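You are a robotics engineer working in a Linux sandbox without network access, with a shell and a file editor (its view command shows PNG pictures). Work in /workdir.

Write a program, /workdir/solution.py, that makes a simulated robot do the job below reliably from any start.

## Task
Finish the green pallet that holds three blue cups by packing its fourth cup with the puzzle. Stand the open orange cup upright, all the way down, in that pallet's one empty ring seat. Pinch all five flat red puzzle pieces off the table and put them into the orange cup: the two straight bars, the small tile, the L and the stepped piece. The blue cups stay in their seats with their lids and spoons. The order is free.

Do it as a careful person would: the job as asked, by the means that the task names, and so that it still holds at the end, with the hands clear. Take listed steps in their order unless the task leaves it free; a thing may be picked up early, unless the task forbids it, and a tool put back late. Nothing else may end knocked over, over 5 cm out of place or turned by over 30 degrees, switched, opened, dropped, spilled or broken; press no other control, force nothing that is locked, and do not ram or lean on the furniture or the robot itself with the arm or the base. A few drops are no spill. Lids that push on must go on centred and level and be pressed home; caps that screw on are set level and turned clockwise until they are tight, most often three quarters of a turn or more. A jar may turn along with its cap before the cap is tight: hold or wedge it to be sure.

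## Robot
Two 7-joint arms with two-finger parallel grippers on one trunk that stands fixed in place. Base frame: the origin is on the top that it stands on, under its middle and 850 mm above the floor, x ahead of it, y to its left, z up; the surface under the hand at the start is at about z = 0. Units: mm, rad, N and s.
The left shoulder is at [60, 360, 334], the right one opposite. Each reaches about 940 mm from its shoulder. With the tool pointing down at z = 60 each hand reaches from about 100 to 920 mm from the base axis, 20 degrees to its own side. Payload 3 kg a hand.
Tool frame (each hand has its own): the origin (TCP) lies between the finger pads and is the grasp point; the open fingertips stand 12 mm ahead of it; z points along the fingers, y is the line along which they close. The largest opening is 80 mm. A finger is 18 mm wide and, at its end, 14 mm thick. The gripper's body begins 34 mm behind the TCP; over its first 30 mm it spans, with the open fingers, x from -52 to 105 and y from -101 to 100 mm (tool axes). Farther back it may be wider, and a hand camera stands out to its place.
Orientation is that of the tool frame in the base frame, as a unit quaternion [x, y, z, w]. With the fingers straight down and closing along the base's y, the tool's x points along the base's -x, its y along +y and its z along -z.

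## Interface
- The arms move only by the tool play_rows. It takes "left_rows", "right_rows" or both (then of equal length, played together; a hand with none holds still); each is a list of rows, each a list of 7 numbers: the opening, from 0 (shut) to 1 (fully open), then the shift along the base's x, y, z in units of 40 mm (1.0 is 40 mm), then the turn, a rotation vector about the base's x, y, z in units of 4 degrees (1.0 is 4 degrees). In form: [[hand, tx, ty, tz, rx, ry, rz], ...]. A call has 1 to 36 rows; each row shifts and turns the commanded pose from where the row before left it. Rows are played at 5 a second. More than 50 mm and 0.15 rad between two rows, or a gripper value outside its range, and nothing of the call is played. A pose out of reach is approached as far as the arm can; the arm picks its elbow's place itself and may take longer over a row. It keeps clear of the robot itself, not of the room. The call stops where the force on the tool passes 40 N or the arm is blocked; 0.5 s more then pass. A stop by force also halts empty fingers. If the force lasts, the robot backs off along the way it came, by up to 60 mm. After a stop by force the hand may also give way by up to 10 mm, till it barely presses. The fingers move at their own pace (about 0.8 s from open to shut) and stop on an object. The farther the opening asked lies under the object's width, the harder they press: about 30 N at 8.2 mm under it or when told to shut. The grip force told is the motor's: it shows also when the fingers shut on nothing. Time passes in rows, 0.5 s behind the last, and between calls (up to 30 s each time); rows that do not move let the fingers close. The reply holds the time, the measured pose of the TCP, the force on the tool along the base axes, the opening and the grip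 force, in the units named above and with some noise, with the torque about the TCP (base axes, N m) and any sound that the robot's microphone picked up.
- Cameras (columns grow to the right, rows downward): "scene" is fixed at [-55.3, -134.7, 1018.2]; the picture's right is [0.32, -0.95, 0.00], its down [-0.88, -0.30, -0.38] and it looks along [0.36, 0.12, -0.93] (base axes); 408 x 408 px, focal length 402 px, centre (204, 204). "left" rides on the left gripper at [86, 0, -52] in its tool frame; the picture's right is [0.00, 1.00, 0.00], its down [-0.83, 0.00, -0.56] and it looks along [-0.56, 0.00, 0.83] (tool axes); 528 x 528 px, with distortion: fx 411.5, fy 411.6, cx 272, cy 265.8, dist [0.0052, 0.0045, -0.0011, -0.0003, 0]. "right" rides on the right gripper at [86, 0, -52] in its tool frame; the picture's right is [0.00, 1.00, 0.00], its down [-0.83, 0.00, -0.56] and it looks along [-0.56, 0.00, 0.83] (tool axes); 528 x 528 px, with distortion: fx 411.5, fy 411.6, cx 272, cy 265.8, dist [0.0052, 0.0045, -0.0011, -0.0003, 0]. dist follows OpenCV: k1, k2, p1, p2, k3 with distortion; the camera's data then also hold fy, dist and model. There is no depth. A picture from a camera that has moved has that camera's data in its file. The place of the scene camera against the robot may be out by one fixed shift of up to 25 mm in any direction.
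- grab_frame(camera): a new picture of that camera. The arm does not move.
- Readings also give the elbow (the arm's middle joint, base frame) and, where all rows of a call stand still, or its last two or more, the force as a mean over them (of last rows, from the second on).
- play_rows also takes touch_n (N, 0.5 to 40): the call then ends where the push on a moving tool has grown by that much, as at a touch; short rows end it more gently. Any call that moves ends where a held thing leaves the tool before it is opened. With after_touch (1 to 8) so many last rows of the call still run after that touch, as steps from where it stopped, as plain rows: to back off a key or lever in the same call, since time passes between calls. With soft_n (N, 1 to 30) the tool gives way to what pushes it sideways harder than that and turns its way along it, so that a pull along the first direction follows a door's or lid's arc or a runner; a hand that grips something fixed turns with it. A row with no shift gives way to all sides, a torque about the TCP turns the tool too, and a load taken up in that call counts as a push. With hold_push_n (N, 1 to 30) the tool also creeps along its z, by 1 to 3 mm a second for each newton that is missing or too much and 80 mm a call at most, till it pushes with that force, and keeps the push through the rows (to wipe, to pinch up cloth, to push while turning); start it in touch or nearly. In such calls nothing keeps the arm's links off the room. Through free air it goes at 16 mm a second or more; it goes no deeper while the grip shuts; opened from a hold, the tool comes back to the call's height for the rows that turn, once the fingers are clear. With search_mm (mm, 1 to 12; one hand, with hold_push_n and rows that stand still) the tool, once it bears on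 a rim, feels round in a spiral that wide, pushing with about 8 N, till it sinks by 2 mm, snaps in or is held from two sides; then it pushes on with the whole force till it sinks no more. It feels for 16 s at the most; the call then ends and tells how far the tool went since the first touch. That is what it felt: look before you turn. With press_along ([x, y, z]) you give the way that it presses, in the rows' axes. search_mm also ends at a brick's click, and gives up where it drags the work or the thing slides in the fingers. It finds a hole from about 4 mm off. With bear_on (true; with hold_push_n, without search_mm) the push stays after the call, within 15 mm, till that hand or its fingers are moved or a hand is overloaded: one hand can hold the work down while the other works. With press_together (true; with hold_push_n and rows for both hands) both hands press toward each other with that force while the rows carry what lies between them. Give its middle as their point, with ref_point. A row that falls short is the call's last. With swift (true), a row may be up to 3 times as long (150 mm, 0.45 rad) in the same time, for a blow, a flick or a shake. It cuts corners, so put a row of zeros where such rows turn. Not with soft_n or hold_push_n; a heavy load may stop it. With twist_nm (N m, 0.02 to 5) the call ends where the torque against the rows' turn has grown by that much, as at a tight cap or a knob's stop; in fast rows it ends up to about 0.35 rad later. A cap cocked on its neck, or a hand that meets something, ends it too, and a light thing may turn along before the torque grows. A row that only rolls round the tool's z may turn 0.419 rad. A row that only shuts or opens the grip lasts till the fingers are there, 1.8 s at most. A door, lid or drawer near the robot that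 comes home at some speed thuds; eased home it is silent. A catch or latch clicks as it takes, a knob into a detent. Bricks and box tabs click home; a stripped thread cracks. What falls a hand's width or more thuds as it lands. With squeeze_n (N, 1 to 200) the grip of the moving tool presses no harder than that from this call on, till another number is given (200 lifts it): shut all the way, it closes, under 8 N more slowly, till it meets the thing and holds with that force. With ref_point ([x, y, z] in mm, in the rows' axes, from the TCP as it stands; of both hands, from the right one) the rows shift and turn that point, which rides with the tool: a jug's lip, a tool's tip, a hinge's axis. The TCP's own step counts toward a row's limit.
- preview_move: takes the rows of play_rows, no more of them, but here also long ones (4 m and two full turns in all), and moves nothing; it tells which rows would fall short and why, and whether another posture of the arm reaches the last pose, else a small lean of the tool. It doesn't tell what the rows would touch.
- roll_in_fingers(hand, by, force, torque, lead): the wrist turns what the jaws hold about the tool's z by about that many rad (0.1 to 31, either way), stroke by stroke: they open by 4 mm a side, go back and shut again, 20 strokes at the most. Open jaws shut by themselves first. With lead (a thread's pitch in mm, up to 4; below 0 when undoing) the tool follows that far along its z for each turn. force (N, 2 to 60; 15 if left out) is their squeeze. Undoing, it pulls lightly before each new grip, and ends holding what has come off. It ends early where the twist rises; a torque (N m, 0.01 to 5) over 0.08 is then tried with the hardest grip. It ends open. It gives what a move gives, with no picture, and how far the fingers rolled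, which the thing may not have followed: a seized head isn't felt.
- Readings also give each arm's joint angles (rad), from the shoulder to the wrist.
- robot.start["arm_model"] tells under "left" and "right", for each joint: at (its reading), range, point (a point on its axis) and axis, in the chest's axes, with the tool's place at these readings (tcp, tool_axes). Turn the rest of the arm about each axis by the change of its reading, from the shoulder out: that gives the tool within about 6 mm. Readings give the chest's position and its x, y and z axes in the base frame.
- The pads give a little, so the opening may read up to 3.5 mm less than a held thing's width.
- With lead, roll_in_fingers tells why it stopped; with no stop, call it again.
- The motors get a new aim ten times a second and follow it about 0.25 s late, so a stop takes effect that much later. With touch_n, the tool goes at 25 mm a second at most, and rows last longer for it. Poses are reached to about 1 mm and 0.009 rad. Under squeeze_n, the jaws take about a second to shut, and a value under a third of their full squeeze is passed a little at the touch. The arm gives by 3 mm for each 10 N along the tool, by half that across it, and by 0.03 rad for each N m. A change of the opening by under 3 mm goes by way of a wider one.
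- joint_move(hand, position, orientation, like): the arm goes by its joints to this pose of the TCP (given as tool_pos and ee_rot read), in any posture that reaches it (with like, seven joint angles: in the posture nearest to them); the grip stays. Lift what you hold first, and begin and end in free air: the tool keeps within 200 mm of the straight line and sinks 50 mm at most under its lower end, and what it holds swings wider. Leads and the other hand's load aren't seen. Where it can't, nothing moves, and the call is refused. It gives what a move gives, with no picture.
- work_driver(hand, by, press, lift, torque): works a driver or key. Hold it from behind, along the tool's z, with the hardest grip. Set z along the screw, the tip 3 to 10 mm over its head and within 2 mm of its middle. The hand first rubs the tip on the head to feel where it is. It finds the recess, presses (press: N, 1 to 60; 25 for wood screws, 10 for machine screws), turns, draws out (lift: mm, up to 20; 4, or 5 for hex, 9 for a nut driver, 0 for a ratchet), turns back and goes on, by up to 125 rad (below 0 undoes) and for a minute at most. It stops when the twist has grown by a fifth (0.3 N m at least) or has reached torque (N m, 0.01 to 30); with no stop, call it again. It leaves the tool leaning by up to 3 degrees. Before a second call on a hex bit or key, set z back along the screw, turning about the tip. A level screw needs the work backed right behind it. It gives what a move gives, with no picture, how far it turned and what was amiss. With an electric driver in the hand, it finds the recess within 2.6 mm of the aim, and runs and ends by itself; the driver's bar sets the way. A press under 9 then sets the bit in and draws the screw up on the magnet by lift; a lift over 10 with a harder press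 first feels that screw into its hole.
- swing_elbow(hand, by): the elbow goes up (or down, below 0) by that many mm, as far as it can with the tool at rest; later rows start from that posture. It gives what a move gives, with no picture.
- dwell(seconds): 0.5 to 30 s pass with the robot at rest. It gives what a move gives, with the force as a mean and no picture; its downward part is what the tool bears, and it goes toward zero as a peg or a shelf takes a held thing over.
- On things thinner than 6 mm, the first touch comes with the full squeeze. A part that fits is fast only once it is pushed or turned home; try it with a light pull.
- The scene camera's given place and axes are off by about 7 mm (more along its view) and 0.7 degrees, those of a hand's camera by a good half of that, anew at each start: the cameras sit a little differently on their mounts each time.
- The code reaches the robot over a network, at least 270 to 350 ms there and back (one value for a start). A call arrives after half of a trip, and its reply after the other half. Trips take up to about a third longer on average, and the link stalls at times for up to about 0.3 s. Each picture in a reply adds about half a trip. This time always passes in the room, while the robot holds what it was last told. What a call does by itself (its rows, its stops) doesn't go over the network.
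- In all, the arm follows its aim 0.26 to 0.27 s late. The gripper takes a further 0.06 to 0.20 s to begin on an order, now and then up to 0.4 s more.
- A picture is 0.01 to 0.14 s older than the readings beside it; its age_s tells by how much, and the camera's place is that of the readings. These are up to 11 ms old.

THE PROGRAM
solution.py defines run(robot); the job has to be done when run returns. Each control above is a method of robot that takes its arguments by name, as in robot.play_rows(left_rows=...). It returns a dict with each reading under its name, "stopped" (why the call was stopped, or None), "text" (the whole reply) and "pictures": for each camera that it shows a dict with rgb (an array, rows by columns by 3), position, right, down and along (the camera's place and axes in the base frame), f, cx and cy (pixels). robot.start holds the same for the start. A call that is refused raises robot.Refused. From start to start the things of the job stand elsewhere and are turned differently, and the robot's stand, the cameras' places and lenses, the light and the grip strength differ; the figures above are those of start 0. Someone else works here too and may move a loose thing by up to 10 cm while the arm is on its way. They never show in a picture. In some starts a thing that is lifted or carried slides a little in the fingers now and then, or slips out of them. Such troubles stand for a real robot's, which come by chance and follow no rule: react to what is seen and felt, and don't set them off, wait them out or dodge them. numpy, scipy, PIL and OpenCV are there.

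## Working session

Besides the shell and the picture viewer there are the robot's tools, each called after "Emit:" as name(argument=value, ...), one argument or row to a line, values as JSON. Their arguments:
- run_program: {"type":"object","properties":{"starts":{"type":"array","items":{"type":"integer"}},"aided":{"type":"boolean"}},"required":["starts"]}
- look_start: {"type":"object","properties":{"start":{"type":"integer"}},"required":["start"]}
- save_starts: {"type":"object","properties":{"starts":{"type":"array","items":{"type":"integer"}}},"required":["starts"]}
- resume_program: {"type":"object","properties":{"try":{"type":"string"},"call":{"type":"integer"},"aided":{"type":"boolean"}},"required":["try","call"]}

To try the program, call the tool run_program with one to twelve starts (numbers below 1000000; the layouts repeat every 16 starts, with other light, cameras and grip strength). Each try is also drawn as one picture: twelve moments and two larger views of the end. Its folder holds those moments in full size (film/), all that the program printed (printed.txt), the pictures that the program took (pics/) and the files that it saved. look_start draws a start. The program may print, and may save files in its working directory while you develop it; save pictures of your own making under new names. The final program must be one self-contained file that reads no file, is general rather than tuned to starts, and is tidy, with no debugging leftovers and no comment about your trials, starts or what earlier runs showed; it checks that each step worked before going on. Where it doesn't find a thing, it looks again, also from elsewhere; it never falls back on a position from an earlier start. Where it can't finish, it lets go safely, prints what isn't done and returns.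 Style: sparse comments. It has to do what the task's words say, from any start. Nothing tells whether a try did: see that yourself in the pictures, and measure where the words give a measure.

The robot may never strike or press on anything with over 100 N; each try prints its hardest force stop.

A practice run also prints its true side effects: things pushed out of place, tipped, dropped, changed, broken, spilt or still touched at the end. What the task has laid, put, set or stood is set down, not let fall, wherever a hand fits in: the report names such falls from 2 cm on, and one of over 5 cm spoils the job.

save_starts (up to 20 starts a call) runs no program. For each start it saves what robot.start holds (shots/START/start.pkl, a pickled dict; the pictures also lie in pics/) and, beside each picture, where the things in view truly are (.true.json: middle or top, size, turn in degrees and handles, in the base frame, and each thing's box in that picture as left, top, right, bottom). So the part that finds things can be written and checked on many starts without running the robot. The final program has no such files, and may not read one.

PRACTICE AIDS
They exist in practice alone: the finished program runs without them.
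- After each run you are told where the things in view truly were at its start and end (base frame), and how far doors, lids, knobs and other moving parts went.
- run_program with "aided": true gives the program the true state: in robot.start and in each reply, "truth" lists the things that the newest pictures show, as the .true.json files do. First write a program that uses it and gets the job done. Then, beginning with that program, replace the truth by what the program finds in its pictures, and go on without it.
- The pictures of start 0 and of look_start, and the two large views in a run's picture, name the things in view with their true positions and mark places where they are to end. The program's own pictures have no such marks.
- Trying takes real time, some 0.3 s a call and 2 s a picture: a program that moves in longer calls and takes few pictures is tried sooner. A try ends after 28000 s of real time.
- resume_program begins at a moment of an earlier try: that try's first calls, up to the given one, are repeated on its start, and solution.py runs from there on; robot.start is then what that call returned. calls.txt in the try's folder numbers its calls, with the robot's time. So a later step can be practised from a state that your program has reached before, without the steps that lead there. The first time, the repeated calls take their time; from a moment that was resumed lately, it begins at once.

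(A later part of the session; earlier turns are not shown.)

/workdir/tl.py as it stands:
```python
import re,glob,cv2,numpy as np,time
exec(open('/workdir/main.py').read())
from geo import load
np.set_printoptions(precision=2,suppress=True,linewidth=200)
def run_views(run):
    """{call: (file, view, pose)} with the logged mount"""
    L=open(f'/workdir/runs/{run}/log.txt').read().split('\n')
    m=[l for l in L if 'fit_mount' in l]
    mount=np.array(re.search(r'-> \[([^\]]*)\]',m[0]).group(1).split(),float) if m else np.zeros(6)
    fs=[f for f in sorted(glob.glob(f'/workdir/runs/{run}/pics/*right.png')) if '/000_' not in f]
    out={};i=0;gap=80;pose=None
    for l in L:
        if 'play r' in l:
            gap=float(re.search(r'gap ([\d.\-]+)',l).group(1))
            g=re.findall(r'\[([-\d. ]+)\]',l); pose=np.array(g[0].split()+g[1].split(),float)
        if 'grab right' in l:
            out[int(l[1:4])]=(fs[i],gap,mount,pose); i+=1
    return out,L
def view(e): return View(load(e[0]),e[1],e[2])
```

Emit:
run_program(
  starts=[200,202,204,205,206,210,320,322,326,328,333,334],
  aided=true,
)

```text
start 200: the program ran to its end; ended at 1156 s after 468 calls; force stops 0; side effects: none; picture: runs/019_start200/film.png
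truly, at the start (base frame, mm): cup middle [340.0, -17.0, 48.0], turned -20.0 degrees; loaded pallet front right seat top [398.0, 140.0, 27.0], turned -90.0 degrees; L-shaped puzzle piece middle [527.0, -392.0, 3.0], turned -143.0 degrees; stepped puzzle piece middle [398.0, -217.0, 3.0], turned 116.0 degrees; puzzle tile middle [393.0, -402.0, 3.0], turned -134.0 degrees; puzzle bar middle [444.0, -333.0, 3.0], turned 169.0 degrees; puzzle bar middle [530.0, -289.0, 3.0], turned -86.0 degrees; lid stopper middle [500.0, 130.0, 131.0], turned to 0.0 degrees (shut 0.0, open 80.0); coffee spoon middle [541.0, 102.0, 92.0], turned -66.0 degrees; cup lid middle [515.0, 143.0, 119.0], turned -54.0 degrees; cup middle [517.0, 134.0, 75.0], turned -54.0 degrees; lid stopper middle [523.0, 235.0, 131.0], turned to 0.0 degrees (shut 0.0, open 80.0); cup lid middle [510.0, 248.0, 119.0], turned 74.0 degrees; cup lid middle [395.0, 244.0, 119.0], turned 141.0 degrees; lid stopper middle [404.0, 263.0, 131.0], turned to 0.0 degrees (shut 0.0, open 80.0); suction tool middle [525.0, -608.0, 60.0], turned -152.0 degrees
truly, at the end (base frame, mm): cup middle [406.0, 137.0, 75.0], turned -29.0 degrees; loaded pallet front right seat top [398.0, 140.0, 27.0], turned -90.0 degrees; L-shaped puzzle piece middle [403.0, 143.0, 53.0], turned -99.0 degrees; stepped puzzle piece middle [403.0, 143.0, 46.0], turned 152.0 degrees; puzzle tile middle [398.0, 141.0, 40.0], turned 171.0 degrees; puzzle bar middle [398.0, 147.0, 59.0], turned -144.0 degrees; puzzle bar middle [399.0, 141.0, 34.0], turned 131.0 degrees; lid stopper middle [500.0, 130.0, 131.0], turned to 0.0 degrees (shut 0.0, open 80.0); cup lid middle [515.0, 143.0, 119.0], turned -54.0 degrees; cup lid middle [395.0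, 244.0, 119.0], turned 141.0 degrees; lid stopper middle [404.0, 263.0, 131.0], turned to 0.0 degrees (shut 0.0, open 80.0); coffee spoon middle [541.0, 102.0, 92.0], turned -62.0 degrees; lid stopper middle [523.0, 235.0, 131.0], turned to 0.0 degrees (shut 0.0, open 80.0); cup lid middle [510.0, 248.0, 119.0], turned 74.0 degrees; coffee spoon middle [360.0, 277.0, 92.0], turned 133.0 degrees; cup middle [517.0, 134.0, 75.0], turned -54.0 degrees
truly, parts that move: lid stopper turns from 0 (shut) to 80 (open) degrees: 0 at the start, 0 to 0 on the way, 0 at the end; lid stopper turns from 0 (shut) to 80 (open) degrees: 0 at the start, 0 to 0 on the way, 0 at the end; lid stopper turns from 0 (shut) to 80 (open) degrees: 0 at the start, 0 to 0 on the way, 0 at the end; lid stopper turns from 0 (shut) to 80 (open) degrees: 0 at the start, 0 to 0 on the way, 0 at the end
Setback: dropped on purpose
Setback: dropped on purpose
Setback: dropped on purpose
Setback: dropped on purpose
Setback: dropped on purpose
Setback: the fingers touched something above the piece's foot
Setback: the piece is not squarely between the fingers
Setback: the fingers touched something above the piece's foot
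Setback: the piece is not squarely between the fingers
Setback: the hand cannot get at the bar
Setback: the hand cannot get at the bar
Done: the cup is seated and holds the five red pieces.

start 202: the program ran to its end; ended at 2934 s after 1228 calls; force stops 4, the hardest at 40 N; side effects: none; picture: runs/019_start202/film.png
truly, at the start (base frame, mm): cup middle [278.0, -89.0, 48.0], turned -160.0 degrees; loaded pallet front right seat top [453.0, 127.0, 27.0], turned -90.0 degrees; L-shaped puzzle piece middle [569.0, -245.0, 3.0], turned 57.0 degrees; stepped puzzle piece middle [516.0, -327.0, 3.0], turned 12.0 degrees; puzzle tile middle [285.0, -359.0, 3.0], turned -11.0 degrees; puzzle bar middle [513.0, -166.0, 3.0], turned 61.0 degrees; puzzle bar middle [508.0, -402.0, 3.0], turned -86.0 degrees; suction tool middle [524.0, -558.0, 60.0], turned -152.0 degrees; lid stopper middle [555.0, 116.0, 131.0], turned to 0.0 degrees (shut 0.0, open 80.0); cup lid middle [570.0, 130.0, 119.0], turned -54.0 degrees; coffee spoon middle [596.0, 89.0, 92.0], turned -66.0 degrees; lid stopper middle [578.0, 222.0, 131.0], turned to 0.0 degrees (shut 0.0, open 80.0); cup lid middle [451.0, 231.0, 119.0], turned 141.0 degrees; lid stopper middle [459.0, 250.0, 131.0], turned to 0.0 degrees (shut 0.0, open 80.0); cup middle [572.0, 121.0, 75.0], turned -54.0 degrees; cup lid middle [565.0, 235.0, 119.0], turned 74.0 degrees
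truly, at the end (base frame, mm): cup middle [445.0, 127.0, 75.0], turned 177.0 degrees; loaded pallet front right seat top [453.0, 127.0, 27.0], turned -90.0 degrees; L-shaped puzzle piece middle [452.0, 127.0, 47.0], turned 77.0 degrees; stepped puzzle piece middle [461.0, 125.0, 49.0], turned 107.0 degrees; puzzle tile middle [450.0, 127.0, 34.0], turned -15.0 degrees; puzzle bar middle [457.0, 131.0, 64.0], turned 46.0 degrees; puzzle bar middle [459.0, 120.0, 56.0], turned 48.0 degrees; lid stopper middle [555.0, 116.0, 131.0], turned to 0.0 degrees (shut 0.0, open 80.0); cup lid middle [570.0, 130.0, 119.0], turned -54.0 degrees; cup lid middle [451.0, 231.0, 119.0], turned 141.0 degrees; lid stopper middle [459.0, 250.0, 131.0], turned to 0.0 degrees (shut 0.0, open 80.0); coffee spoon middle [596.0, 89.0, 92.0], turned -62.0 degrees; lid stopper middle [578.0, 222.0, 131.0], turned to 0.0 degrees (shut 0.0, open 80.0); cup lid middle [565.0, 235.0, 119.0], turned 74.0 degrees; coffee spoon middle [415.0, 264.0, 92.0], turned 133.0 degrees; cup middle [572.0, 121.0, 75.0], turned -54.0 degrees
truly, parts that move: lid stopper turns from 0 (shut) to 80 (open) degrees: 0 at the start, 0 to 0 on the way, 0 at the end; lid stopper turns from 0 (shut) to 80 (open) degrees: 0 at the start, 0 to 0 on the way, 0 at the end; lid stopper turns from 0 (shut) to 80 (open) degrees: 0 at the start, 0 to 0 on the way, 0 at the end; lid stopper turns from 0 (shut) to 80 (open) degrees: 0 at the start, 0 to 0 on the way, 0 at the end
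Setback: dropped on purpose
Setback: dropped on purpose
Setback: dropped on purpose
Setback: the bar is not where it was
Setback: dropped on purpose
Setback: dropped on purpose
Setback: the fingers touched something above the piece's foot
Setback: a move ended early (None)
Setback: a move ended early (None)
Setback: the fingers touched something above the piece's foot
Setback: the stepped piece is not where it was
Setback: a move ended early (None)
Setback: a move ended early (None)
Setback: the fingers touched something above the piece's foot
Setback: a move ended early (None)
Setback: a move ended early (None)
Setback: the stepped piece is not where it was
Setback: a move ended early (None)
Setback: a move ended early (None)
Setback: a move ended early (None)
Setback: a move ended early (None)
Setback: a move ended early (None)
Setback: the fingers touched something above the piece's foot
Setback: the hand cannot get at the stepped piece
Setback: the fingers touched something above the piece's foot
Setback: a move ended early (None)
Setback: a move ended early (None)
Setback: a move ended early (None)
Setback: a move ended early (None)
Setback: the fingers touched something above the piece's foot
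Setback: the fingers touched something above the piece's foot
Setback: a move ended early (None)
Setback: a move ended early (None)
Setback: the fingers touched something above the piece's foot
Setback: the fingers touched something above the piece's foot
Setback: a move ended early (None)
Setback: a move ended early (None)
Setback: a move ended early (None)
Done: the cup is seated and holds the five red pieces.

start 204: the program ran to its end; ended at 838 s after 373 calls; force stops 0; side effects: none; picture: runs/019_start204/film.png
truly, at the start (base frame, mm): cup middle [307.0, 7.0, 48.0], turned 158.0 degrees; loaded pallet front right seat top [347.0, 140.0, 27.0], turned -90.0 degrees; L-shaped puzzle piece middle [291.0, -444.0, 3.0], turned 41.0 degrees; stepped puzzle piece middle [540.0, -466.0, 3.0], turned -148.0 degrees; puzzle tile middle [287.0, -173.0, 3.0], turned -75.0 degrees; puzzle bar middle [278.0, -252.0, 3.0], turned 100.0 degrees; puzzle bar middle [492.0, -181.0, 3.0], turned 109.0 degrees; coffee spoon middle [490.0, 102.0, 92.0], turned -66.0 degrees; lid stopper middle [449.0, 130.0, 131.0], turned to 0.0 degrees (shut 0.0, open 80.0); cup lid middle [464.0, 143.0, 119.0], turned -54.0 degrees; suction tool middle [525.0, -608.0, 60.0], turned -152.0 degrees; cup middle [466.0, 134.0, 75.0], turned -54.0 degrees; lid stopper middle [472.0, 235.0, 131.0], turned to 0.0 degrees (shut 0.0, open 80.0); cup lid middle [459.0, 248.0, 119.0], turned 74.0 degrees; cup pallet middle [250.0, -605.0, 25.0], turned -90.0 degrees
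truly, at the end (base frame, mm): cup middle [339.0, 143.0, 75.0], turned 164.0 degrees; loaded pallet front right seat top [347.0, 140.0, 27.0], turned -90.0 degrees; L-shaped puzzle piece middle [351.0, 143.0, 53.0], turned -85.0 degrees; stepped puzzle piece middle [347.0, 140.0, 46.0], turned -116.0 degrees; puzzle bar middle [349.0, 136.0, 58.0], turned -81.0 degrees; puzzle bar middle [348.0, 140.0, 34.0], turned 156.0 degrees; lid stopper middle [449.0, 130.0, 131.0], turned to 0.0 degrees (shut 0.0, open 80.0); cup lid middle [464.0, 143.0, 119.0], turned -54.0 degrees; cup lid middle [344.0, 244.0, 119.0], turned 141.0 degrees; lid stopper middle [353.0, 263.0, 131.0], turned to 0.0 degrees (shut 0.0, open 80.0); coffee spoon middle [490.0, 102.0, 92.0], turned -62.0 degrees; lid stopper middle [472.0, 235.0, 131.0], turned to 0.0 degrees (shut 0.0, open 80.0); cup lid middle [459.0, 248.0, 119.0], turned 74.0 degrees; coffee spoon middle [309.0, 277.0, 92.0], turned 133.0 degrees; cup middle [466.0, 134.0, 75.0], turned -54.0 degrees; cup middle [340.0, 252.0, 75.0], turned 141.0 degrees
truly, parts that move: lid stopper turns from 0 (shut) to 80 (open) degrees: 0 at the start, 0 to 0 on the way, 0 at the end; lid stopper turns from 0 (shut) to 80 (open) degrees: 0 at the start, 0 to 0 on the way, 0 at the end; lid stopper turns from 0 (shut) to 80 (open) degrees: 0 at the start, 0 to 0 on the way, 0 at the end; lid stopper turns from 0 (shut) to 80 (open) degrees: 0 at the start, 0 to 0 on the way, 0 at the end
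Setback: dropped on purpose
Setback: dropped on purpose
Setback: dropped on purpose
Setback: dropped on purpose
Setback: dropped on purpose
Setback: the fingers touched something above the piece's foot
Setback: the fingers touched something above the piece's foot
Done: the cup is seated and holds the five red pieces.

start 205: the program ran to its end; ended at 2082 s after 891 calls; force stops 0; side effects: none; picture: runs/019_start205/film.png
truly, at the start (base frame, mm): cup middle [278.0, -65.0, 48.0], turned -92.0 degrees; loaded pallet front right seat top [403.0, 91.0, 27.0], turned -90.0 degrees; L-shaped puzzle piece middle [329.0, -321.0, 3.0], turned 64.0 degrees; stepped puzzle piece middle [470.0, -405.0, 3.0], turned -172.0 degrees; puzzle tile middle [528.0, -280.0, 3.0], turned -156.0 degrees; puzzle bar middle [381.0, -296.0, 3.0], turned 89.0 degrees; puzzle bar middle [455.0, -474.0, 3.0], turned -67.0 degrees; lid stopper middle [505.0, 81.0, 131.0], turned to 0.0 degrees (shut 0.0, open 80.0); coffee spoon middle [546.0, 53.0, 92.0], turned -66.0 degrees; cup lid middle [520.0, 94.0, 119.0], turned -54.0 degrees; lid stopper middle [528.0, 186.0, 131.0], turned to 0.0 degrees (shut 0.0, open 80.0); cup middle [522.0, 85.0, 75.0], turned -54.0 degrees; cup lid middle [515.0, 199.0, 119.0], turned 74.0 degrees; cup middle [519.0, 207.0, 75.0], turned 74.0 degrees; suction tool middle [475.0, -608.0, 60.0], turned -152.0 degrees; cup pallet middle [460.0, 145.0, 25.0], turned -90.0 degrees
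truly, at the end (base frame, mm): cup middle [405.0, 83.0, 75.0], turned -75.0 degrees; stepped puzzle piece middle [413.0, 24.0, 3.0], turned -66.0 degrees; puzzle tile middle [404.0, 99.0, 51.0], turned -95.0 degrees; puzzle bar middle [401.0, 26.0, 9.0], turned -170.0 degrees; lid stopper middle [505.0, 81.0, 131.0], turned to 0.0 degrees (shut 0.0, open 80.0); coffee spoon middle [546.0, 53.0, 92.0], turned -62.0 degrees; cup lid middle [520.0, 94.0, 119.0], turned -54.0 degrees; cup middle [522.0, 85.0, 75.0], turned -54.0 degrees; lid stopper middle [528.0, 186.0, 131.0], turned to 0.0 degrees (shut 0.0, open 80.0); cup lid middle [515.0, 199.0, 119.0], turned 74.0 degrees; cup lid middle [400.0, 195.0, 119.0], turned 141.0 degrees; lid stopper middle [409.0, 214.0, 131.0], turned to 0.0 degrees (shut 0.0, open 80.0); cup middle [519.0, 207.0, 75.0], turned 74.0 degrees; cup pallet middle [460.0, 145.0, 25.0], turned -90.0 degrees; cup middle [396.0, 203.0, 75.0], turned 141.0 degrees; coffee spoon middle [530.0, 245.0, 92.0], turned 66.0 degrees
truly, parts that move: lid stopper turns from 0 (shut) to 80 (open) degrees: 0 at the start, 0 to 0 on the way, 0 at the end; lid stopper turns from 0 (shut) to 80 (open) degrees: 0 at the start, 0 to 0 on the way, 0 at the end; lid stopper turns from 0 (shut) to 80 (open) degrees: 0 at the start, 0 to 0 on the way, 0 at the end; lid stopper turns from 0 (shut) to 80 (open) degrees: 0 at the start, 0 to 0 on the way, 0 at the end
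Setback: dropped on purpose
Setback: dropped on purpose
Setback: dropped on purpose
Setback: dropped on purpose
Setback: dropped on purpose
Setback: the hand cannot get at the stepped piece
Setback: the hand cannot get at the stepped piece
Setback: the hand cannot get at the stepped piece
Setback: the fingertips cannot get at the piece
Setback: the hand cannot get at the stepped piece
Setback: the fingertips cannot get at the piece
Setback: the hand cannot get at the stepped piece
Setback: the fingertips cannot get at the piece
Setback: the hand cannot get at the stepped piece
Setback: the fingertips cannot get at the piece
Setback: the hand cannot get at the stepped piece
Setback: the fingertips cannot get at the piece
Setback: the hand cannot get at the stepped piece
Not done: only 3 of 5 red pieces were seen going into the cup.

start 206: the program ran to its end; ended at 988 s after 416 calls; force stops 0; side effects: none; picture: runs/019_start206/film.png
truly, at the start (base frame, mm): cup middle [392.0, 98.0, 48.0], turned 74.0 degrees; loaded pallet front right seat top [453.0, 233.0, 27.0], turned -90.0 degrees; L-shaped puzzle piece middle [186.0, -181.0, 3.0], turned 94.0 degrees; stepped puzzle piece middle [338.0, -107.0, 3.0], turned -39.0 degrees; puzzle tile middle [450.0, -156.0, 3.0], turned -36.0 degrees; puzzle bar middle [604.0, -430.0, 3.0], turned 137.0 degrees; puzzle bar middle [452.0, -381.0, 3.0], turned -79.0 degrees; coffee spoon middle [596.0, 195.0, 92.0], turned -66.0 degrees; lid stopper middle [555.0, 223.0, 131.0], turned to 0.0 degrees (shut 0.0, open 80.0); suction tool middle [525.0, -558.0, 60.0], turned -152.0 degrees; cup lid middle [570.0, 236.0, 119.0], turned -54.0 degrees; lid stopper middle [578.0, 328.0, 131.0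], turned to 0.0 degrees (shut 0.0, open 80.0); cup middle [572.0, 227.0, 75.0], turned -54.0 degrees; cup lid middle [565.0, 341.0, 119.0], turned 74.0 degrees; cup lid middle [450.0, 337.0, 119.0], turned 141.0 degrees; lid stopper middle [459.0, 356.0, 131.0], turned to 0.0 degrees (shut 0.0, open 80.0)
truly, at the end (base frame, mm): cup middle [460.0, 240.0, 75.0], turned 42.0 degrees; loaded pallet front right seat top [453.0, 234.0, 27.0], turned -90.0 degrees; L-shaped puzzle piece middle [454.0, 233.0, 44.0], turned 110.0 degrees; stepped puzzle piece middle [453.0, 238.0, 55.0], turned 8.0 degrees; puzzle tile middle [451.0, 242.0, 60.0], turned -18.0 degrees; puzzle bar middle [452.0, 238.0, 48.0], turned 103.0 degrees; puzzle bar middle [451.0, 241.0, 67.0], turned -53.0 degrees; lid stopper middle [555.0, 223.0, 131.0], turned to 0.0 degrees (shut 0.0, open 80.0); cup lid middle [570.0, 236.0, 119.0], turned -54.0 degrees; cup lid middle [450.0, 337.0, 119.0], turned 141.0 degrees; lid stopper middle [459.0, 356.0, 131.0], turned to 0.0 degrees (shut 0.0, open 80.0); coffee spoon middle [596.0, 195.0, 92.0], turned -62.0 degrees; lid stopper middle [578.0, 328.0, 131.0], turned to 0.0 degrees (shut 0.0, open 80.0); cup lid middle [565.0, 341.0, 119.0], turned 74.0 degrees; coffee spoon middle [415.0, 370.0, 92.0], turned 133.0 degrees; cup middle [572.0, 227.0, 75.0], turned -54.0 degrees
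truly, parts that move: lid stopper turns from 0 (shut) to 80 (open) degrees: 0 at the start, 0 to 0 on the way, 0 at the end; lid stopper turns from 0 (shut) to 80 (open) degrees: 0 at the start, 0 to 0 on the way, 0 at the end; lid stopper turns from 0 (shut) to 80 (open) degrees: 0 at the start, 0 to 0 on the way, 0 at the end; lid stopper turns from 0 (shut) to 80 (open) degrees: 0 at the start, 0 to 0 on the way, 0 at the end
Setback: dropped on purpose
Setback: dropped on purpose
Setback: dropped on purpose
Setback: dropped on purpose
Setback: dropped on purpose
Setback: the stepped piece is not where it was
Setback: the stepped piece is not where it was
Done: the cup is seated and holds the five red pieces.

start 210: the program ran to its end; ended at 1416 s after 610 calls; force stops 0; side effects: none; picture: runs/019_start210/film.png
truly, at the start (base frame, mm): cup middle [411.0, -6.0, 48.0], turned -152.0 degrees; loaded pallet front right seat top [453.0, 234.0, 27.0], turned -90.0 degrees; L-shaped puzzle piece middle [376.0, -303.0, 3.0], turned 3.0 degrees; stepped puzzle piece middle [203.0, -235.0, 3.0], turned -72.0 degrees; puzzle tile middle [577.0, -353.0, 3.0], turned 100.0 degrees; puzzle bar middle [409.0, -185.0, 3.0], turned 133.0 degrees; puzzle bar middle [386.0, -420.0, 3.0], turned -36.0 degrees; lid stopper middle [555.0, 224.0, 131.0], turned to 0.0 degrees (shut 0.0, open 80.0); coffee spoon middle [596.0, 196.0, 92.0], turned -66.0 degrees; cup lid middle [570.0, 237.0, 119.0], turned -54.0 degrees; suction tool middle [525.0, -558.0, 60.0], turned -152.0 degrees; cup middle [572.0, 228.0, 75.0], turned -54.0 degrees; cup lid middle [450.0, 338.0, 119.0], turned 141.0 degrees; cup lid middle [565.0, 342.0, 119.0], turned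 74.0 degrees; cup pallet middle [250.0, -555.0, 25.0], turned -90.0 degrees
truly, at the end (base frame, mm): cup middle [445.0, 233.0, 75.0], turned -167.0 degrees; loaded pallet front right seat top [453.0, 235.0, 27.0], turned -90.0 degrees; L-shaped puzzle piece middle [453.0, 234.0, 51.0], turned 25.0 degrees; puzzle tile middle [455.0, 229.0, 42.0], turned -81.0 degrees; puzzle bar middle [458.0, 232.0, 62.0], turned 169.0 degrees; puzzle bar middle [458.0, 234.0, 56.0], turned -70.0 degrees; lid stopper middle [555.0, 224.0, 131.0], turned to 0.0 degrees (shut 0.0, open 80.0); cup lid middle [570.0, 237.0, 119.0], turned -54.0 degrees; cup lid middle [450.0, 338.0, 119.0], turned 141.0 degrees; lid stopper middle [459.0, 357.0, 131.0], turned to 0.0 degrees (shut 0.0, open 80.0); coffee spoon middle [596.0, 196.0, 92.0], turned -62.0 degrees; lid stopper middle [578.0, 329.0, 131.0], turned to 0.0 degrees (shut 0.0, open 80.0); cup lid middle [565.0, 342.0, 119.0], turned 74.0 degrees; coffee spoon middle [415.0, 371.0, 92.0], turned 133.0 degrees; cup middle [572.0, 228.0, 75.0], turned -54.0 degrees; cup middle [446.0, 346.0, 75.0], turned 141.0 degrees
truly, parts that move: lid stopper turns from 0 (shut) to 80 (open) degrees: 0 at the start, 0 to 0 on the way, 0 at the end; lid stopper turns from 0 (shut) to 80 (open) degrees: 0 at the start, 0 to 0 on the way, 0 at the end; lid stopper turns from 0 (shut) to 80 (open) degrees: 0 at the start, 0 to 0 on the way, 0 at the end; lid stopper turns from 0 (shut) to 80 (open) degrees: 0 at the start, 0 to 0 on the way, 0 at the end
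Setback: dropped on purpose
Setback: dropped on purpose
Setback: dropped on purpose
Setback: dropped on purpose
Setback: dropped on purpose
Setback: the L is not where it was
Setback: the L is not where it was
Setback: the fingers touched something above the piece's foot
Setback: the fingers touched something above the piece's foot
Done: the cup is seated and holds the five red pieces.

start 320: the program ran to its end; ended at 574 s after 222 calls; force stops 0; side effects: none; picture: runs/019_start320/film.png
truly, at the start (base frame, mm): cup middle [215.0, -57.0, 48.0], turned -48.0 degrees; loaded pallet front right seat top [239.0, 119.0, 27.0], turned -45.0 degrees; L-shaped puzzle piece middle [339.0, -80.0, 3.0], turned 62.0 degrees; stepped puzzle piece middle [397.0, -428.0, 3.0], turned -162.0 degrees; puzzle tile middle [378.0, -284.0, 3.0], turned -159.0 degrees; puzzle bar middle [497.0, -67.0, 3.0], turned -164.0 degrees; puzzle bar middle [562.0, -218.0, 3.0], turned -25.0 degrees; cup pallet middle [569.0, -498.0, 25.0], turned -45.0 degrees; puzzle tile middle [336.0, -237.0, 3.0], turned -45.0 degrees; cup lid middle [242.0, 275.0, 119.0], turned 119.0 degrees; cup lid middle [163.0, 191.0, 119.0], turned -174.0 degrees; lid stopper middle [157.0, 210.0, 131.0], turned to 0.0 degrees (shut 0.0, open 80.0); cup pallet middle [241.0, 197.0, 25.0], turned -45.0 degrees
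truly, at the end (base frame, mm): cup middle [248.0, 115.0, 75.0], turned -28.0 degrees; loaded pallet front right seat top [239.0, 119.0, 27.0], turned -45.0 degrees; L-shaped puzzle piece middle [339.0, -80.0, 3.0], turned 62.0 degrees; stepped puzzle piece middle [397.0, -428.0, 3.0], turned -162.0 degrees; puzzle tile middle [378.0, -284.0, 3.0], turned -159.0 degrees; puzzle bar middle [497.0, -67.0, 3.0], turned -164.0 degrees; puzzle bar middle [562.0, -218.0, 3.0], turned -25.0 degrees; lid stopper middle [318.0, 184.0, 131.0], turned to 0.0 degrees (shut 0.0, open 80.0); cup lid middle [320.0, 204.0, 119.0], turned -9.0 degrees; cup lid middle [163.0, 191.0, 119.0], turned -174.0 degrees; lid stopper middle [157.0, 210.0, 131.0], turned to 0.0 degrees (shut 0.0, open 80.0); coffee spoon middle [366.0, 193.0, 92.0], turned -18.0 degrees; lid stopper middle [260.0, 275.0, 131.0], turned to 0.0 degrees (shut 0.0, open 80.0); coffee spoon middle [115.0, 189.0, 92.0], turned 177.0 degrees; cup middle [327.0, 199.0, 75.0], turned -9.0 degrees; cup lid middle [242.0, 275.0, 119.0], turned 119.0 degrees
truly, parts that move: lid stopper turns from 0 (shut) to 80 (open) degrees: 0 at the start, 0 to 0 on the way, 0 at the end; lid stopper turns from 0 (shut) to 80 (open) degrees: 0 at the start, 0 to 0 on the way, 0 at the end; lid stopper turns from 0 (shut) to 80 (open) degrees: 0 at the start, 0 to 0 on the way, 0 at the end; lid stopper turns from 0 (shut) to 80 (open) degrees: 0 at the start, 0 to 0 on the way, 0 at the end
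Setback: dropped on purpose
Setback: the cup does not stand on the table
Setback: dropped on purpose
Setback: the cup does not stand on the table
call last):
  File "solution.py", line 1488, in run
    _run(_Robot(robot))
    ~~~~^^^^^^^^^^^^^^^
  File "solution.py", line 1426, in run
    job.work()
    ~~~~~~~~^^
  File "solution.py", line 1409, in work
    self.pack_pieces()
    ~~~~~~~~~~~~~~~~^^
  File "solution.py", line 1501, in <lambda>
    Job.pack_pieces = lambda self: _end(self) if self.seated else None
                                   ~~~~^^^^^^
  File "solution.py", line 1499, in _end
    def _end(self): raise RuntimeError('cup test over')
                    ^^^^^^^^^^^^^^^^^^^^^^^^^^^^^^^^^^^
RuntimeError: cup test over

start 322: the program ran to its end; ended at 379 s after 141 calls; force stops 0; side effects: none; picture: runs/019_start322/film.png
truly, at the start (base frame, mm): cup middle [411.0, -6.0, 48.0], turned -153.0 degrees; loaded pallet front right seat top [453.0, 234.0, 27.0], turned -90.0 degrees; L-shaped puzzle piece middle [376.0, -303.0, 3.0], turned 3.0 degrees; stepped puzzle piece middle [203.0, -235.0, 3.0], turned -72.0 degrees; puzzle tile middle [577.0, -353.0, 3.0], turned 100.0 degrees; puzzle bar middle [409.0, -185.0, 3.0], turned 133.0 degrees; puzzle bar middle [386.0, -420.0, 3.0], turned -36.0 degrees; coffee spoon middle [596.0, 196.0, 92.0], turned -66.0 degrees; cup lid middle [570.0, 237.0, 119.0], turned -54.0 degrees; cup middle [572.0, 228.0, 75.0], turned -54.0 degrees; suction tool middle [524.0, -558.0, 60.0], turned -152.0 degrees; cup pallet middle [250.0, -555.0, 25.0], turned -90.0 degrees
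truly, at the end (base frame, mm): cup middle [460.0, 240.0, 75.0], turned 46.0 degrees; loaded pallet front right seat top [453.0, 234.0, 27.0], turned -90.0 degrees; L-shaped puzzle piece middle [376.0, -303.0, 3.0], turned 3.0 degrees; stepped puzzle piece middle [203.0, -235.0, 3.0], turned -72.0 degrees; puzzle tile middle [577.0, -353.0, 3.0], turned 100.0 degrees; puzzle bar middle [409.0, -185.0, 3.0], turned 133.0 degrees; puzzle bar middle [386.0, -420.0, 3.0], turned -36.0 degrees; lid stopper middle [555.0, 223.0, 131.0], turned to 0.0 degrees (shut 0.0, open 80.0); cup lid middle [570.0, 237.0, 119.0], turned -54.0 degrees; cup lid middle [451.0, 338.0, 119.0], turned 141.0 degrees; lid stopper middle [459.0, 357.0, 131.0], turned to 0.0 degrees (shut 0.0, open 80.0); coffee spoon middle [596.0, 196.0, 92.0], turned -63.0 degrees; lid stopper middle [578.0, 329.0, 131.0], turned to 0.0 degrees (shut 0.0, open 80.0); cup middle [572.0, 228.0, 75.0], turned -54.0 degrees; cup lid middle [565.0, 342.0, 119.0], turned 74.0 degrees; coffee spoon middle [415.0, 371.0, 92.0], turned 132.0 degrees
truly, parts that move: lid stopper turns from 0 (shut) to 80 (open) degrees: 0 at the start, 0 to 0 on the way, 0 at the end; lid stopper turns from 0 (shut) to 80 (open) degrees: 0 at the start, 0 to 0 on the way, 0 at the end; lid stopper turns from 0 (shut) to 80 (open) degrees: 0 at the start, 0 to 0 on the way, 0 at the end; lid stopper turns from 0 (shut) to 80 (open) degrees: 0 at the start, 0 to 0 on the way, 0 at the end
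Setback: dropped on purpose
Setback: dropped on purpose
call last):
  File "solution.py", line 1488, in run
    _run(_Robot(robot))
    ~~~~^^^^^^^^^^^^^^^
  File "solution.py", line 1426, in run
    job.work()
    ~~~~~~~~^^
  File "solution.py", line 1409, in work
    self.pack_pieces()
    ~~~~~~~~~~~~~~~~^^
  File "solution.py", line 1501, in <lambda>
    Job.pack_pieces = lambda self: _end(self) if self.seated else None
                                   ~~~~^^^^^^
  File "solution.py", line 1499, in _end
    def _end(self): raise RuntimeError('cup test over')
                    ^^^^^^^^^^^^^^^^^^^^^^^^^^^^^^^^^^^
RuntimeError: cup test over

start 326: the program ran to its end; ended at 990 s after 837 calls; force stops 0; side effects: none; picture: runs/019_start326/film.png
truly, at the start (base frame, mm): cup middle [404.0, -40.0, 48.0], turned 22.0 degrees; loaded pallet front right seat top [453.0, 245.0, 27.0], turned -90.0 degrees; L-shaped puzzle piece middle [370.0, -383.0, 3.0], turned -73.0 degrees; stepped puzzle piece middle [293.0, -297.0, 3.0], turned -27.0 degrees; puzzle tile middle [587.0, -335.0, 3.0], turned -161.0 degrees; puzzle bar middle [571.0, -142.0, 3.0], turned -138.0 degrees; puzzle bar middle [509.0, -437.0, 3.0], turned 18.0 degrees; coffee spoon middle [596.0, 207.0, 92.0], turned -66.0 degrees; lid stopper middle [555.0, 235.0, 131.0], turned to 0.0 degrees (shut 0.0, open 80.0); cup lid middle [570.0, 248.0, 119.0], turned -54.0 degrees; cup middle [572.0, 239.0, 75.0], turned -54.0 degrees; lid stopper middle [578.0, 340.0, 131.0], turned to 0.0 degrees (shut 0.0, open 80.0); suction tool middle [525.0, -608.0, 60.0], turned -152.0 degrees; cup lid middle [565.0, 353.0, 119.0], turned 74.0 degrees; cup lid middle [450.0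, 349.0, 119.0], turned 141.0 degrees; lid stopper middle [459.0, 368.0, 131.0], turned to 0.0 degrees (shut 0.0, open 80.0)
truly, at the end (base frame, mm): cup middle [357.0, 195.0, 30.0], turned 52.0 degrees; loaded pallet front right seat top [453.0, 245.0, 27.0], turned -90.0 degrees; puzzle tile middle [587.0, -335.0, 3.0], turned -161.0 degrees; puzzle bar middle [571.0, -142.0, 3.0], turned -138.0 degrees; puzzle bar middle [509.0, -437.0, 3.0], turned 18.0 degrees; cup lid middle [450.0, 349.0, 119.0], turned 141.0 degrees; coffee spoon middle [415.0, 382.0, 92.0], turned 129.0 degrees; lid stopper middle [459.0, 368.0, 131.0], turned to 0.0 degrees (shut 0.0, open 80.0); cup middle [446.0, 357.0, 75.0], turned 141.0 degrees; lid stopper middle [555.0, 235.0, 131.0], turned to 0.0 degrees (shut 0.0, open 80.0); cup lid middle [570.0, 248.0, 119.0], turned -54.0 degrees; lid stopper middle [578.0, 340.0, 131.0], turned to 0.0 degrees (shut 0.0, open 80.0); cup lid middle [565.0, 353.0, 119.0], turned 74.0 degrees; coffee spoon middle [596.0, 207.0, 92.0], turned -66.0 degrees; cup middle [572.0, 239.0, 75.0], turned -54.0 degrees; cup pallet middle [510.0, 299.0, 25.0], turned -90.0 degrees
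truly, parts that move: lid stopper turns from 0 (shut) to 80 (open) degrees: 0 at the start, 0 to 0 on the way, 0 at the end; lid stopper turns from 0 (shut) to 80 (open) degrees: 0 at the start, 0 to 0 on the way, 0 at the end; lid stopper turns from 0 (shut) to 80 (open) degrees: 0 at the start, 0 to 0 on the way, 0 at the end; lid stopper turns from 0 (shut) to 80 (open) degrees: 0 at the start, 0 to 0 on the way, 0 at the end
Setback: dropped on purpose
Setback: no way to carry the cup was found
Setback: no way to carry the cup was found
Setback: no way to carry the cup was found
Setback: no way to carry the cup was found
Setback: no way to carry the cup was found
Setback: no way to carry the cup was found
Setback: no way to carry the cup was found
Setback: no way to carry the cup was found
Setback: no way to carry the cup was found
Not done: the orange cup does not stand in its seat.
Not done: only 0 of 5 red pieces were seen going into the cup.

start 328: the program ran to its end; ended at 846 s after 373 calls; force stops 0; side effects: none; picture: runs/019_start328/film.png
truly, at the start (base frame, mm): cup middle [340.0, -17.0, 48.0], turned -20.0 degrees; loaded pallet front right seat top [398.0, 140.0, 27.0], turned -90.0 degrees; L-shaped puzzle piece middle [527.0, -392.0, 3.0], turned -143.0 degrees; stepped puzzle piece middle [398.0, -217.0, 3.0], turned 116.0 degrees; puzzle tile middle [393.0, -402.0, 3.0], turned -135.0 degrees; puzzle bar middle [444.0, -333.0, 3.0], turned 169.0 degrees; puzzle bar middle [530.0, -289.0, 3.0], turned -86.0 degrees; coffee spoon middle [541.0, 102.0, 92.0], turned -66.0 degrees; lid stopper middle [500.0, 129.0, 131.0], turned to 0.0 degrees (shut 0.0, open 80.0); cup lid middle [515.0, 143.0, 119.0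], turned -54.0 degrees; cup middle [517.0, 134.0, 75.0], turned -54.0 degrees; suction tool middle [524.0, -608.0, 60.0], turned -152.0 degrees; lid stopper middle [523.0, 235.0, 131.0], turned to 0.0 degrees (shut 0.0, open 80.0); cup lid middle [510.0, 248.0, 119.0], turned 74.0 degrees; cup middle [514.0, 255.0, 75.0], turned 74.0 degrees; coffee spoon middle [525.0, 293.0, 92.0], turned 62.0 degrees
truly, at the end (base frame, mm): cup middle [288.0, 12.0, 30.0], turned -61.0 degrees; loaded pallet front right seat top [398.0, 140.0, 27.0], turned -90.0 degrees; L-shaped puzzle piece middle [527.0, -392.0, 3.0], turned -143.0 degrees; stepped puzzle piece middle [398.0, -217.0, 3.0], turned 116.0 degrees; puzzle tile middle [393.0, -402.0, 3.0], turned -135.0 degrees; puzzle bar middle [444.0, -333.0, 3.0], turned 169.0 degrees; puzzle bar middle [530.0, -289.0, 3.0], turned -86.0 degrees; puzzle tile middle [215.0, -180.0, 3.0], turned -90.0 degrees
truly, parts that move: lid stopper turns from 0 (shut) to 80 (open) degrees: 0 at the start, 0 to 0 on the way, 0 at the end; lid stopper turns from 0 (shut) to 80 (open) degrees: 0 at the start, 0 to 0 on the way, 0 at the end; lid stopper turns from 0 (shut) to 80 (open) degrees: 0 at the start, 0 to 0 on the way, 0 at the end; lid stopper turns from 0 (shut) to 80 (open) degrees: 0 at the start, 0 to 0 on the way, 0 at the end
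Setback: dropped on purpose
Setback: the cup is not where it was
Setback: the cup is not where it was
Setback: the cup is not where it was
Setback: the cup is not where it was
Setback: the cup is not where it was
Not done: the orange cup does not stand in its seat.
Not done: only 0 of 5 red pieces were seen going into the cup.

start 333: the program ran to its end; ended at 472 s after 180 calls; force stops 0; side effects: none; picture: runs/019_start333/film.png
truly, at the start (base frame, mm): cup middle [278.0, -65.0, 48.0], turned -92.0 degrees; loaded pallet front right seat top [403.0, 91.0, 27.0], turned -90.0 degrees; L-shaped puzzle piece middle [329.0, -321.0, 3.0], turned 64.0 degrees; stepped puzzle piece middle [470.0, -405.0, 3.0], turned -172.0 degrees; puzzle tile middle [528.0, -280.0, 3.0], turned -156.0 degrees; puzzle bar middle [381.0, -296.0, 3.0], turned 89.0 degrees; puzzle bar middle [455.0, -474.0, 3.0], turned -67.0 degrees; lid stopper middle [505.0, 81.0, 131.0], turned to 0.0 degrees (shut 0.0, open 80.0); coffee spoon middle [546.0, 53.0, 92.0], turned -66.0 degrees; cup lid middle [520.0, 94.0, 119.0], turned -54.0 degrees; cup middle [522.0, 85.0, 75.0], turned -54.0 degrees; cup lid middle [515.0, 199.0, 119.0], turned 74.0 degrees; cup lid middle [400.0, 195.0, 119.0], turned 141.0 degrees; lid stopper middle [409.0, 214.0, 131.0], turned to 0.0 degrees (shut 0.0, open 80.0); suction tool middle [475.0, -608.0, 60.0], turned -152.0 degrees; cup middle [519.0, 207.0, 75.0], turned 74.0 degrees
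truly, at the end (base frame, mm): cup middle [397.0, 96.0, 75.0], turned 135.0 degrees; loaded pallet front right seat top [403.0, 92.0, 27.0], turned -90.0 degrees; L-shaped puzzle piece middle [329.0, -321.0, 3.0], turned 64.0 degrees; stepped puzzle piece middle [470.0, -405.0, 3.0], turned -172.0 degrees; puzzle tile middle [528.0, -280.0, 3.0], turned -156.0 degrees; puzzle bar middle [381.0, -296.0, 3.0], turned 89.0 degrees; puzzle bar middle [455.0, -474.0, 3.0], turned -67.0 degrees; lid stopper middle [505.0, 81.0, 131.0], turned to 0.0 degrees (shut 0.0, open 80.0); cup lid middle [520.0, 94.0, 119.0], turned -54.0 degrees; cup lid middle [400.0, 195.0, 119.0], turned 141.0 degrees; lid stopper middle [409.0, 214.0, 131.0], turned to 0.0 degrees (shut 0.0, open 80.0); coffee spoon middle [546.0, 53.0, 92.0], turned -63.0 degrees; lid stopper middle [528.0, 186.0, 131.0], turned to 0.0 degrees (shut 0.0, open 80.0); cup middle [522.0, 85.0, 75.0], turned -54.0 degrees; cup lid middle [515.0, 199.0, 119.0], turned 74.0 degrees; coffee spoon middle [365.0, 228.0, 92.0], turned 132.0 degrees
truly, parts that move: lid stopper turns from 0 (shut) to 80 (open) degrees: 0 at the start, 0 to 0 on the way, 0 at the end; lid stopper turns from 0 (shut) to 80 (open) degrees: 0 at the start, 0 to 0 on the way, 0 at the end; lid stopper turns from 0 (shut) to 80 (open) degrees: 0 at the start, 0 to 0 on the way, 0 at the end; lid stopper turns from 0 (shut) to 80 (open) degrees: 0 at the start, 0 to 0 on the way, 0 at the end
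Setback: dropped on purpose
Setback: dropped on purpose
Setback: the cup is not where it was
call last):
  File "solution.py", line 1488, in run
    _run(_Robot(robot))
    ~~~~^^^^^^^^^^^^^^^
  File "solution.py", line 1426, in run
    job.work()
    ~~~~~~~~^^
  File "solution.py", line 1409, in work
    self.pack_pieces()
    ~~~~~~~~~~~~~~~~^^
  File "solution.py", line 1501, in <lambda>
    Job.pack_pieces = lambda self: _end(self) if self.seated else None
                                   ~~~~^^^^^^
  File "solution.py", line 1499, in _end
    def _end(self): raise RuntimeError('cup test over')
                    ^^^^^^^^^^^^^^^^^^^^^^^^^^^^^^^^^^^
RuntimeError: cup test over

start 334: the program ran to its end; ended at 951 s after 567 calls; force stops 0; side effects: none; picture: runs/019_start334/film.png
truly, at the start (base frame, mm): cup middle [392.0, 98.0, 48.0], turned 74.0 degrees; loaded pallet front right seat top [453.0, 233.0, 27.0], turned -90.0 degrees; L-shaped puzzle piece middle [186.0, -181.0, 3.0], turned 94.0 degrees; stepped puzzle piece middle [338.0, -107.0, 3.0], turned -39.0 degrees; puzzle tile middle [450.0, -156.0, 3.0], turned -36.0 degrees; puzzle bar middle [604.0, -430.0, 3.0], turned 137.0 degrees; puzzle bar middle [452.0, -381.0, 3.0], turned -79.0 degrees; lid stopper middle [555.0, 222.0, 131.0], turned to 0.0 degrees (shut 0.0, open 80.0); coffee spoon middle [596.0, 195.0, 92.0], turned -66.0 degrees; cup lid middle [570.0, 236.0, 119.0], turned -54.0 degrees; lid stopper middle [578.0, 328.0, 131.0], turned to 0.0 degrees (shut 0.0, open 80.0); cup middle [572.0, 227.0, 75.0], turned -54.0 degrees; cup lid middle [565.0, 341.0, 119.0], turned 74.0 degrees; suction tool middle [524.0, -558.0, 60.0], turned -152.0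 degrees; cup lid middle [451.0, 337.0, 119.0], turned 141.0 degrees; coffee spoon middle [580.0, 386.0, 92.0], turned 62.0 degrees
truly, at the end (base frame, mm): cup middle [-16.0, -171.0, 30.0], turned -122.0 degrees; loaded pallet front right seat top [453.0, 233.0, 27.0], turned -90.0 degrees; L-shaped puzzle piece middle [186.0, -181.0, 3.0], turned 94.0 degrees; stepped puzzle piece middle [338.0, -107.0, 3.0], turned -39.0 degrees; puzzle tile middle [450.0, -156.0, 3.0], turned -36.0 degrees; puzzle bar middle [604.0, -430.0, 3.0], turned 137.0 degrees; puzzle bar middle [452.0, -381.0, 3.0], turned -79.0 degrees; puzzle tile middle [270.0, -86.0, 3.0], turned -90.0 degrees
truly, parts that move: lid stopper turns from 0 (shut) to 80 (open) degrees: 0 at the start, 0 to 0 on the way, 0 at the end; lid stopper turns from 0 (shut) to 80 (open) degrees: 0 at the start, 0 to 0 on the way, 0 at the end; lid stopper turns from 0 (shut) to 80 (open) degrees: 0 at the start, 0 to 0 on the way, 0 at the end; lid stopper turns from 0 (shut) to 80 (open) degrees: 0 at the start, 0 to 0 on the way, 0 at the end
Setback: dropped on purpose
Setback: no way to carry the cup was found
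Setback: 1.0175 is not a number from 0 to 1
Setback: the cup does not stand on the table
Setback: no way to carry the cup was found
Setback: no way to carry the cup was found
Setback: the cup does not stand on the table
Not done: the orange cup does not stand in its seat.
Not done: only 0 of 5 red pieces were seen going into the cup.
```

```bash
cd /workdir
grep -n "STOP" runs/019_start202/log.txt | grep -v "touch_n" | cut -c1-330 | head; grep -n -e "!! pick" runs/019_start202/log.txt | head -2 | cut -c1-60; awk '/choose_pinch \(\)/{c=$0; n=0; next} /play r/{n++; p[n]=$0; next} /grab/{c=""} />> survey|>> choose_pinch/{ if(c!=""&&n>0){print substr(c,1,130); for(i=1;i<=n;i++)print substr(p[i],1,200); c=""} }' runs/019_start202/log.txt | head -12
```

```text
545:[305   761s  947r] play r 15 {'hold_push_n': 5, 'press_along': [0, 0, -1]} [375.5   1.7  18.6] [79.4 -0.  -0.3] F [0.2, 0.1, 0.0] gap 0.4 q [ 1.47  0.56 -0.5   2.37  0.78  0.37 -1.09] STOP stopped in row 15 (right hand): the force on the tool passed its limit at 40 N (the readings are from after the stop); the commanded pose
1397:[836  2040s 2223r] play r 15 {'hold_push_n': 5, 'press_along': [0, 0, -1]} [423.9 -97.3  18.9] [69.8  0.  -0.3] F [0.2, 0.1, -0.6] gap 0.0 q [ 1.32  0.54 -0.55  2.45  0.89  0.34 -1.24] STOP stopped in row 6 (right hand): the force on the tool passed its limit at 40 N (the readings are from after the stop); the commanded pos
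1412:[847  2066s 2250r] play r 15 {'hold_push_n': 5, 'press_along': [0, 0, -1]} [339.1  22.2  18.4] [83.8 -0.1 -0.1] F [0.1, -0.1, 1.6] gap 0.0 q [ 1.67  0.59 -0.59  2.37  0.91  0.41 -1.17] STOP stopped in row 12 (right hand): the force on the tool passed its limit at 40 N (the readings are from after the stop); the commanded po
1981:[1171  2815s 3031r] play r 15 {'hold_push_n': 5, 'press_along': [0, 0, -1]} [ 419.2 -117.9   18.4] [66.9  0.3 -0.2] F [1.4, -1.1, 5.5] gap 12.1 q [ 2.59 -0.77 -2.2   2.44 -1.32  0.62  0.32] STOP stopped in row 6 (right hand): the force on the tool passed its limit at 40 N (the readings are from after the stop); the commande
259:[126   322s  444r] !! pick_piece the fingers touched som
384:[203   505s  663r] !! pick_piece the fingers touched som
```

```bash
cd /workdir; python3 - <<'E'
import re
L=open('runs/019_start202/log.txt').read().split('\n')
def c(l): return re.sub(r' +',' ',re.sub(r'^\[ *(\d+) +\d+s +\d+r\]',r'\1',l))[:200]
for i,l in enumerate(L):
    if 290<=int(l[1:5].strip(' ]') or 0)<=330 if l[:1]=='[' else False:
        if any(k in l for k in ('play r','preview','!!','choose_pinch ()','fit_piece','drag_piece')) and 'gap 80' not in l and 'gap 79' not in l: print(c(l))
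E
python3 -c "
from tl import *
V,L=run_views('019_start202'); print([(k,v[0][-13:-10]) for k,v in V.items() if 290<k<330])"
```

```text
291 preview every row is in reach
292 play r 11 [389.1 51.8 77.3] [56.1 -0.1 0.1] F [-0.2, -0.6, -0.3] gap 0.3 q [ 1.7 0.56 -0.75 2.25 0.71 0.58 -0.57] 
293 play r 28 {'touch_n': 3.0} [390.4 52.5 18.6] [56.5 0. 0. ] F [0.2, 0.7, 0.3] gap 0.3 q [ 1.59 0.69 -0.61 2.19 0.85 0.51 -0.67] STOP stopped in row 24 (right hand): the force on the tool changed by
294 play r 15 {'hold_push_n': 5, 'press_along': [0, 0, -1]} [333.4 32.4 18.3] [56.5 -0.2 -0.1] F [3.0, 0.2, 6.2] gap 0.3 q [ 1.67 0.59 -0.57 2.36 0.88 0.4 -0.65] 
295 play r 4 [333.1 32.1 70.8] [56.6 0. 0. ] F [0.2, 0.7, -0.7] gap 0.3 q [ 1.78 0.45 -0.73 2.42 0.7 0.47 -0.52] 
295 drag_piece () -> None cpu 1.0
295 >> drag_piece
302 preview every row is in reach
303 play r 11 [432.7 2.2 77.4] [79.4 0.2 0.1] F [-0.4, -0.2, 0.4] gap 0.2 q [ 1.5 0.5 -0.67 2.29 0.62 0.54 -1.05] 
304 play r 28 {'touch_n': 3.0} [431.2 2.5 18.2] [79.4 -0.1 -0.1] F [0.1, 0.5, -0.2] gap 0.2 q [ 1.4 0.64 -0.53 2.24 0.77 0.45 -1.15] STOP stopped in row 24 (right hand): the force on the tool changed 
305 play r 15 {'hold_push_n': 5, 'press_along': [0, 0, -1]} [375.5 1.7 18.6] [79.4 -0. -0.3] F [0.2, 0.1, 0.0] gap 0.4 q [ 1.47 0.56 -0.5 2.37 0.78 0.37 -1.09] STOP stopped in row 15 (right hand): the
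306 play r 4 [375.2 2.2 73. ] [79.4 -0.1 -0.2] F [0.1, -0.4, -0.3] gap 0.0 q [ 1.59 0.42 -0.65 2.43 0.6 0.44 -0.96] 
306 drag_piece () -> None cpu 1.2
307 play r 6 [375. -0.6 331.1] [79.5 -0.2 -0.3] F [-0.6, 0.0, -0.2] gap 0.0 q [ 1.81 -0.34 -0.9 2.3 -0.3 1.07 -0.3 ] 
[(297, '215'), (299, '217'), (301, '219'), (309, '221'), (311, '223'), (313, '225'), (315, '227'), (317, '229'), (319, '122'), (321, '231'), (323, '233'), (325, '235'), (328, '243')]
```

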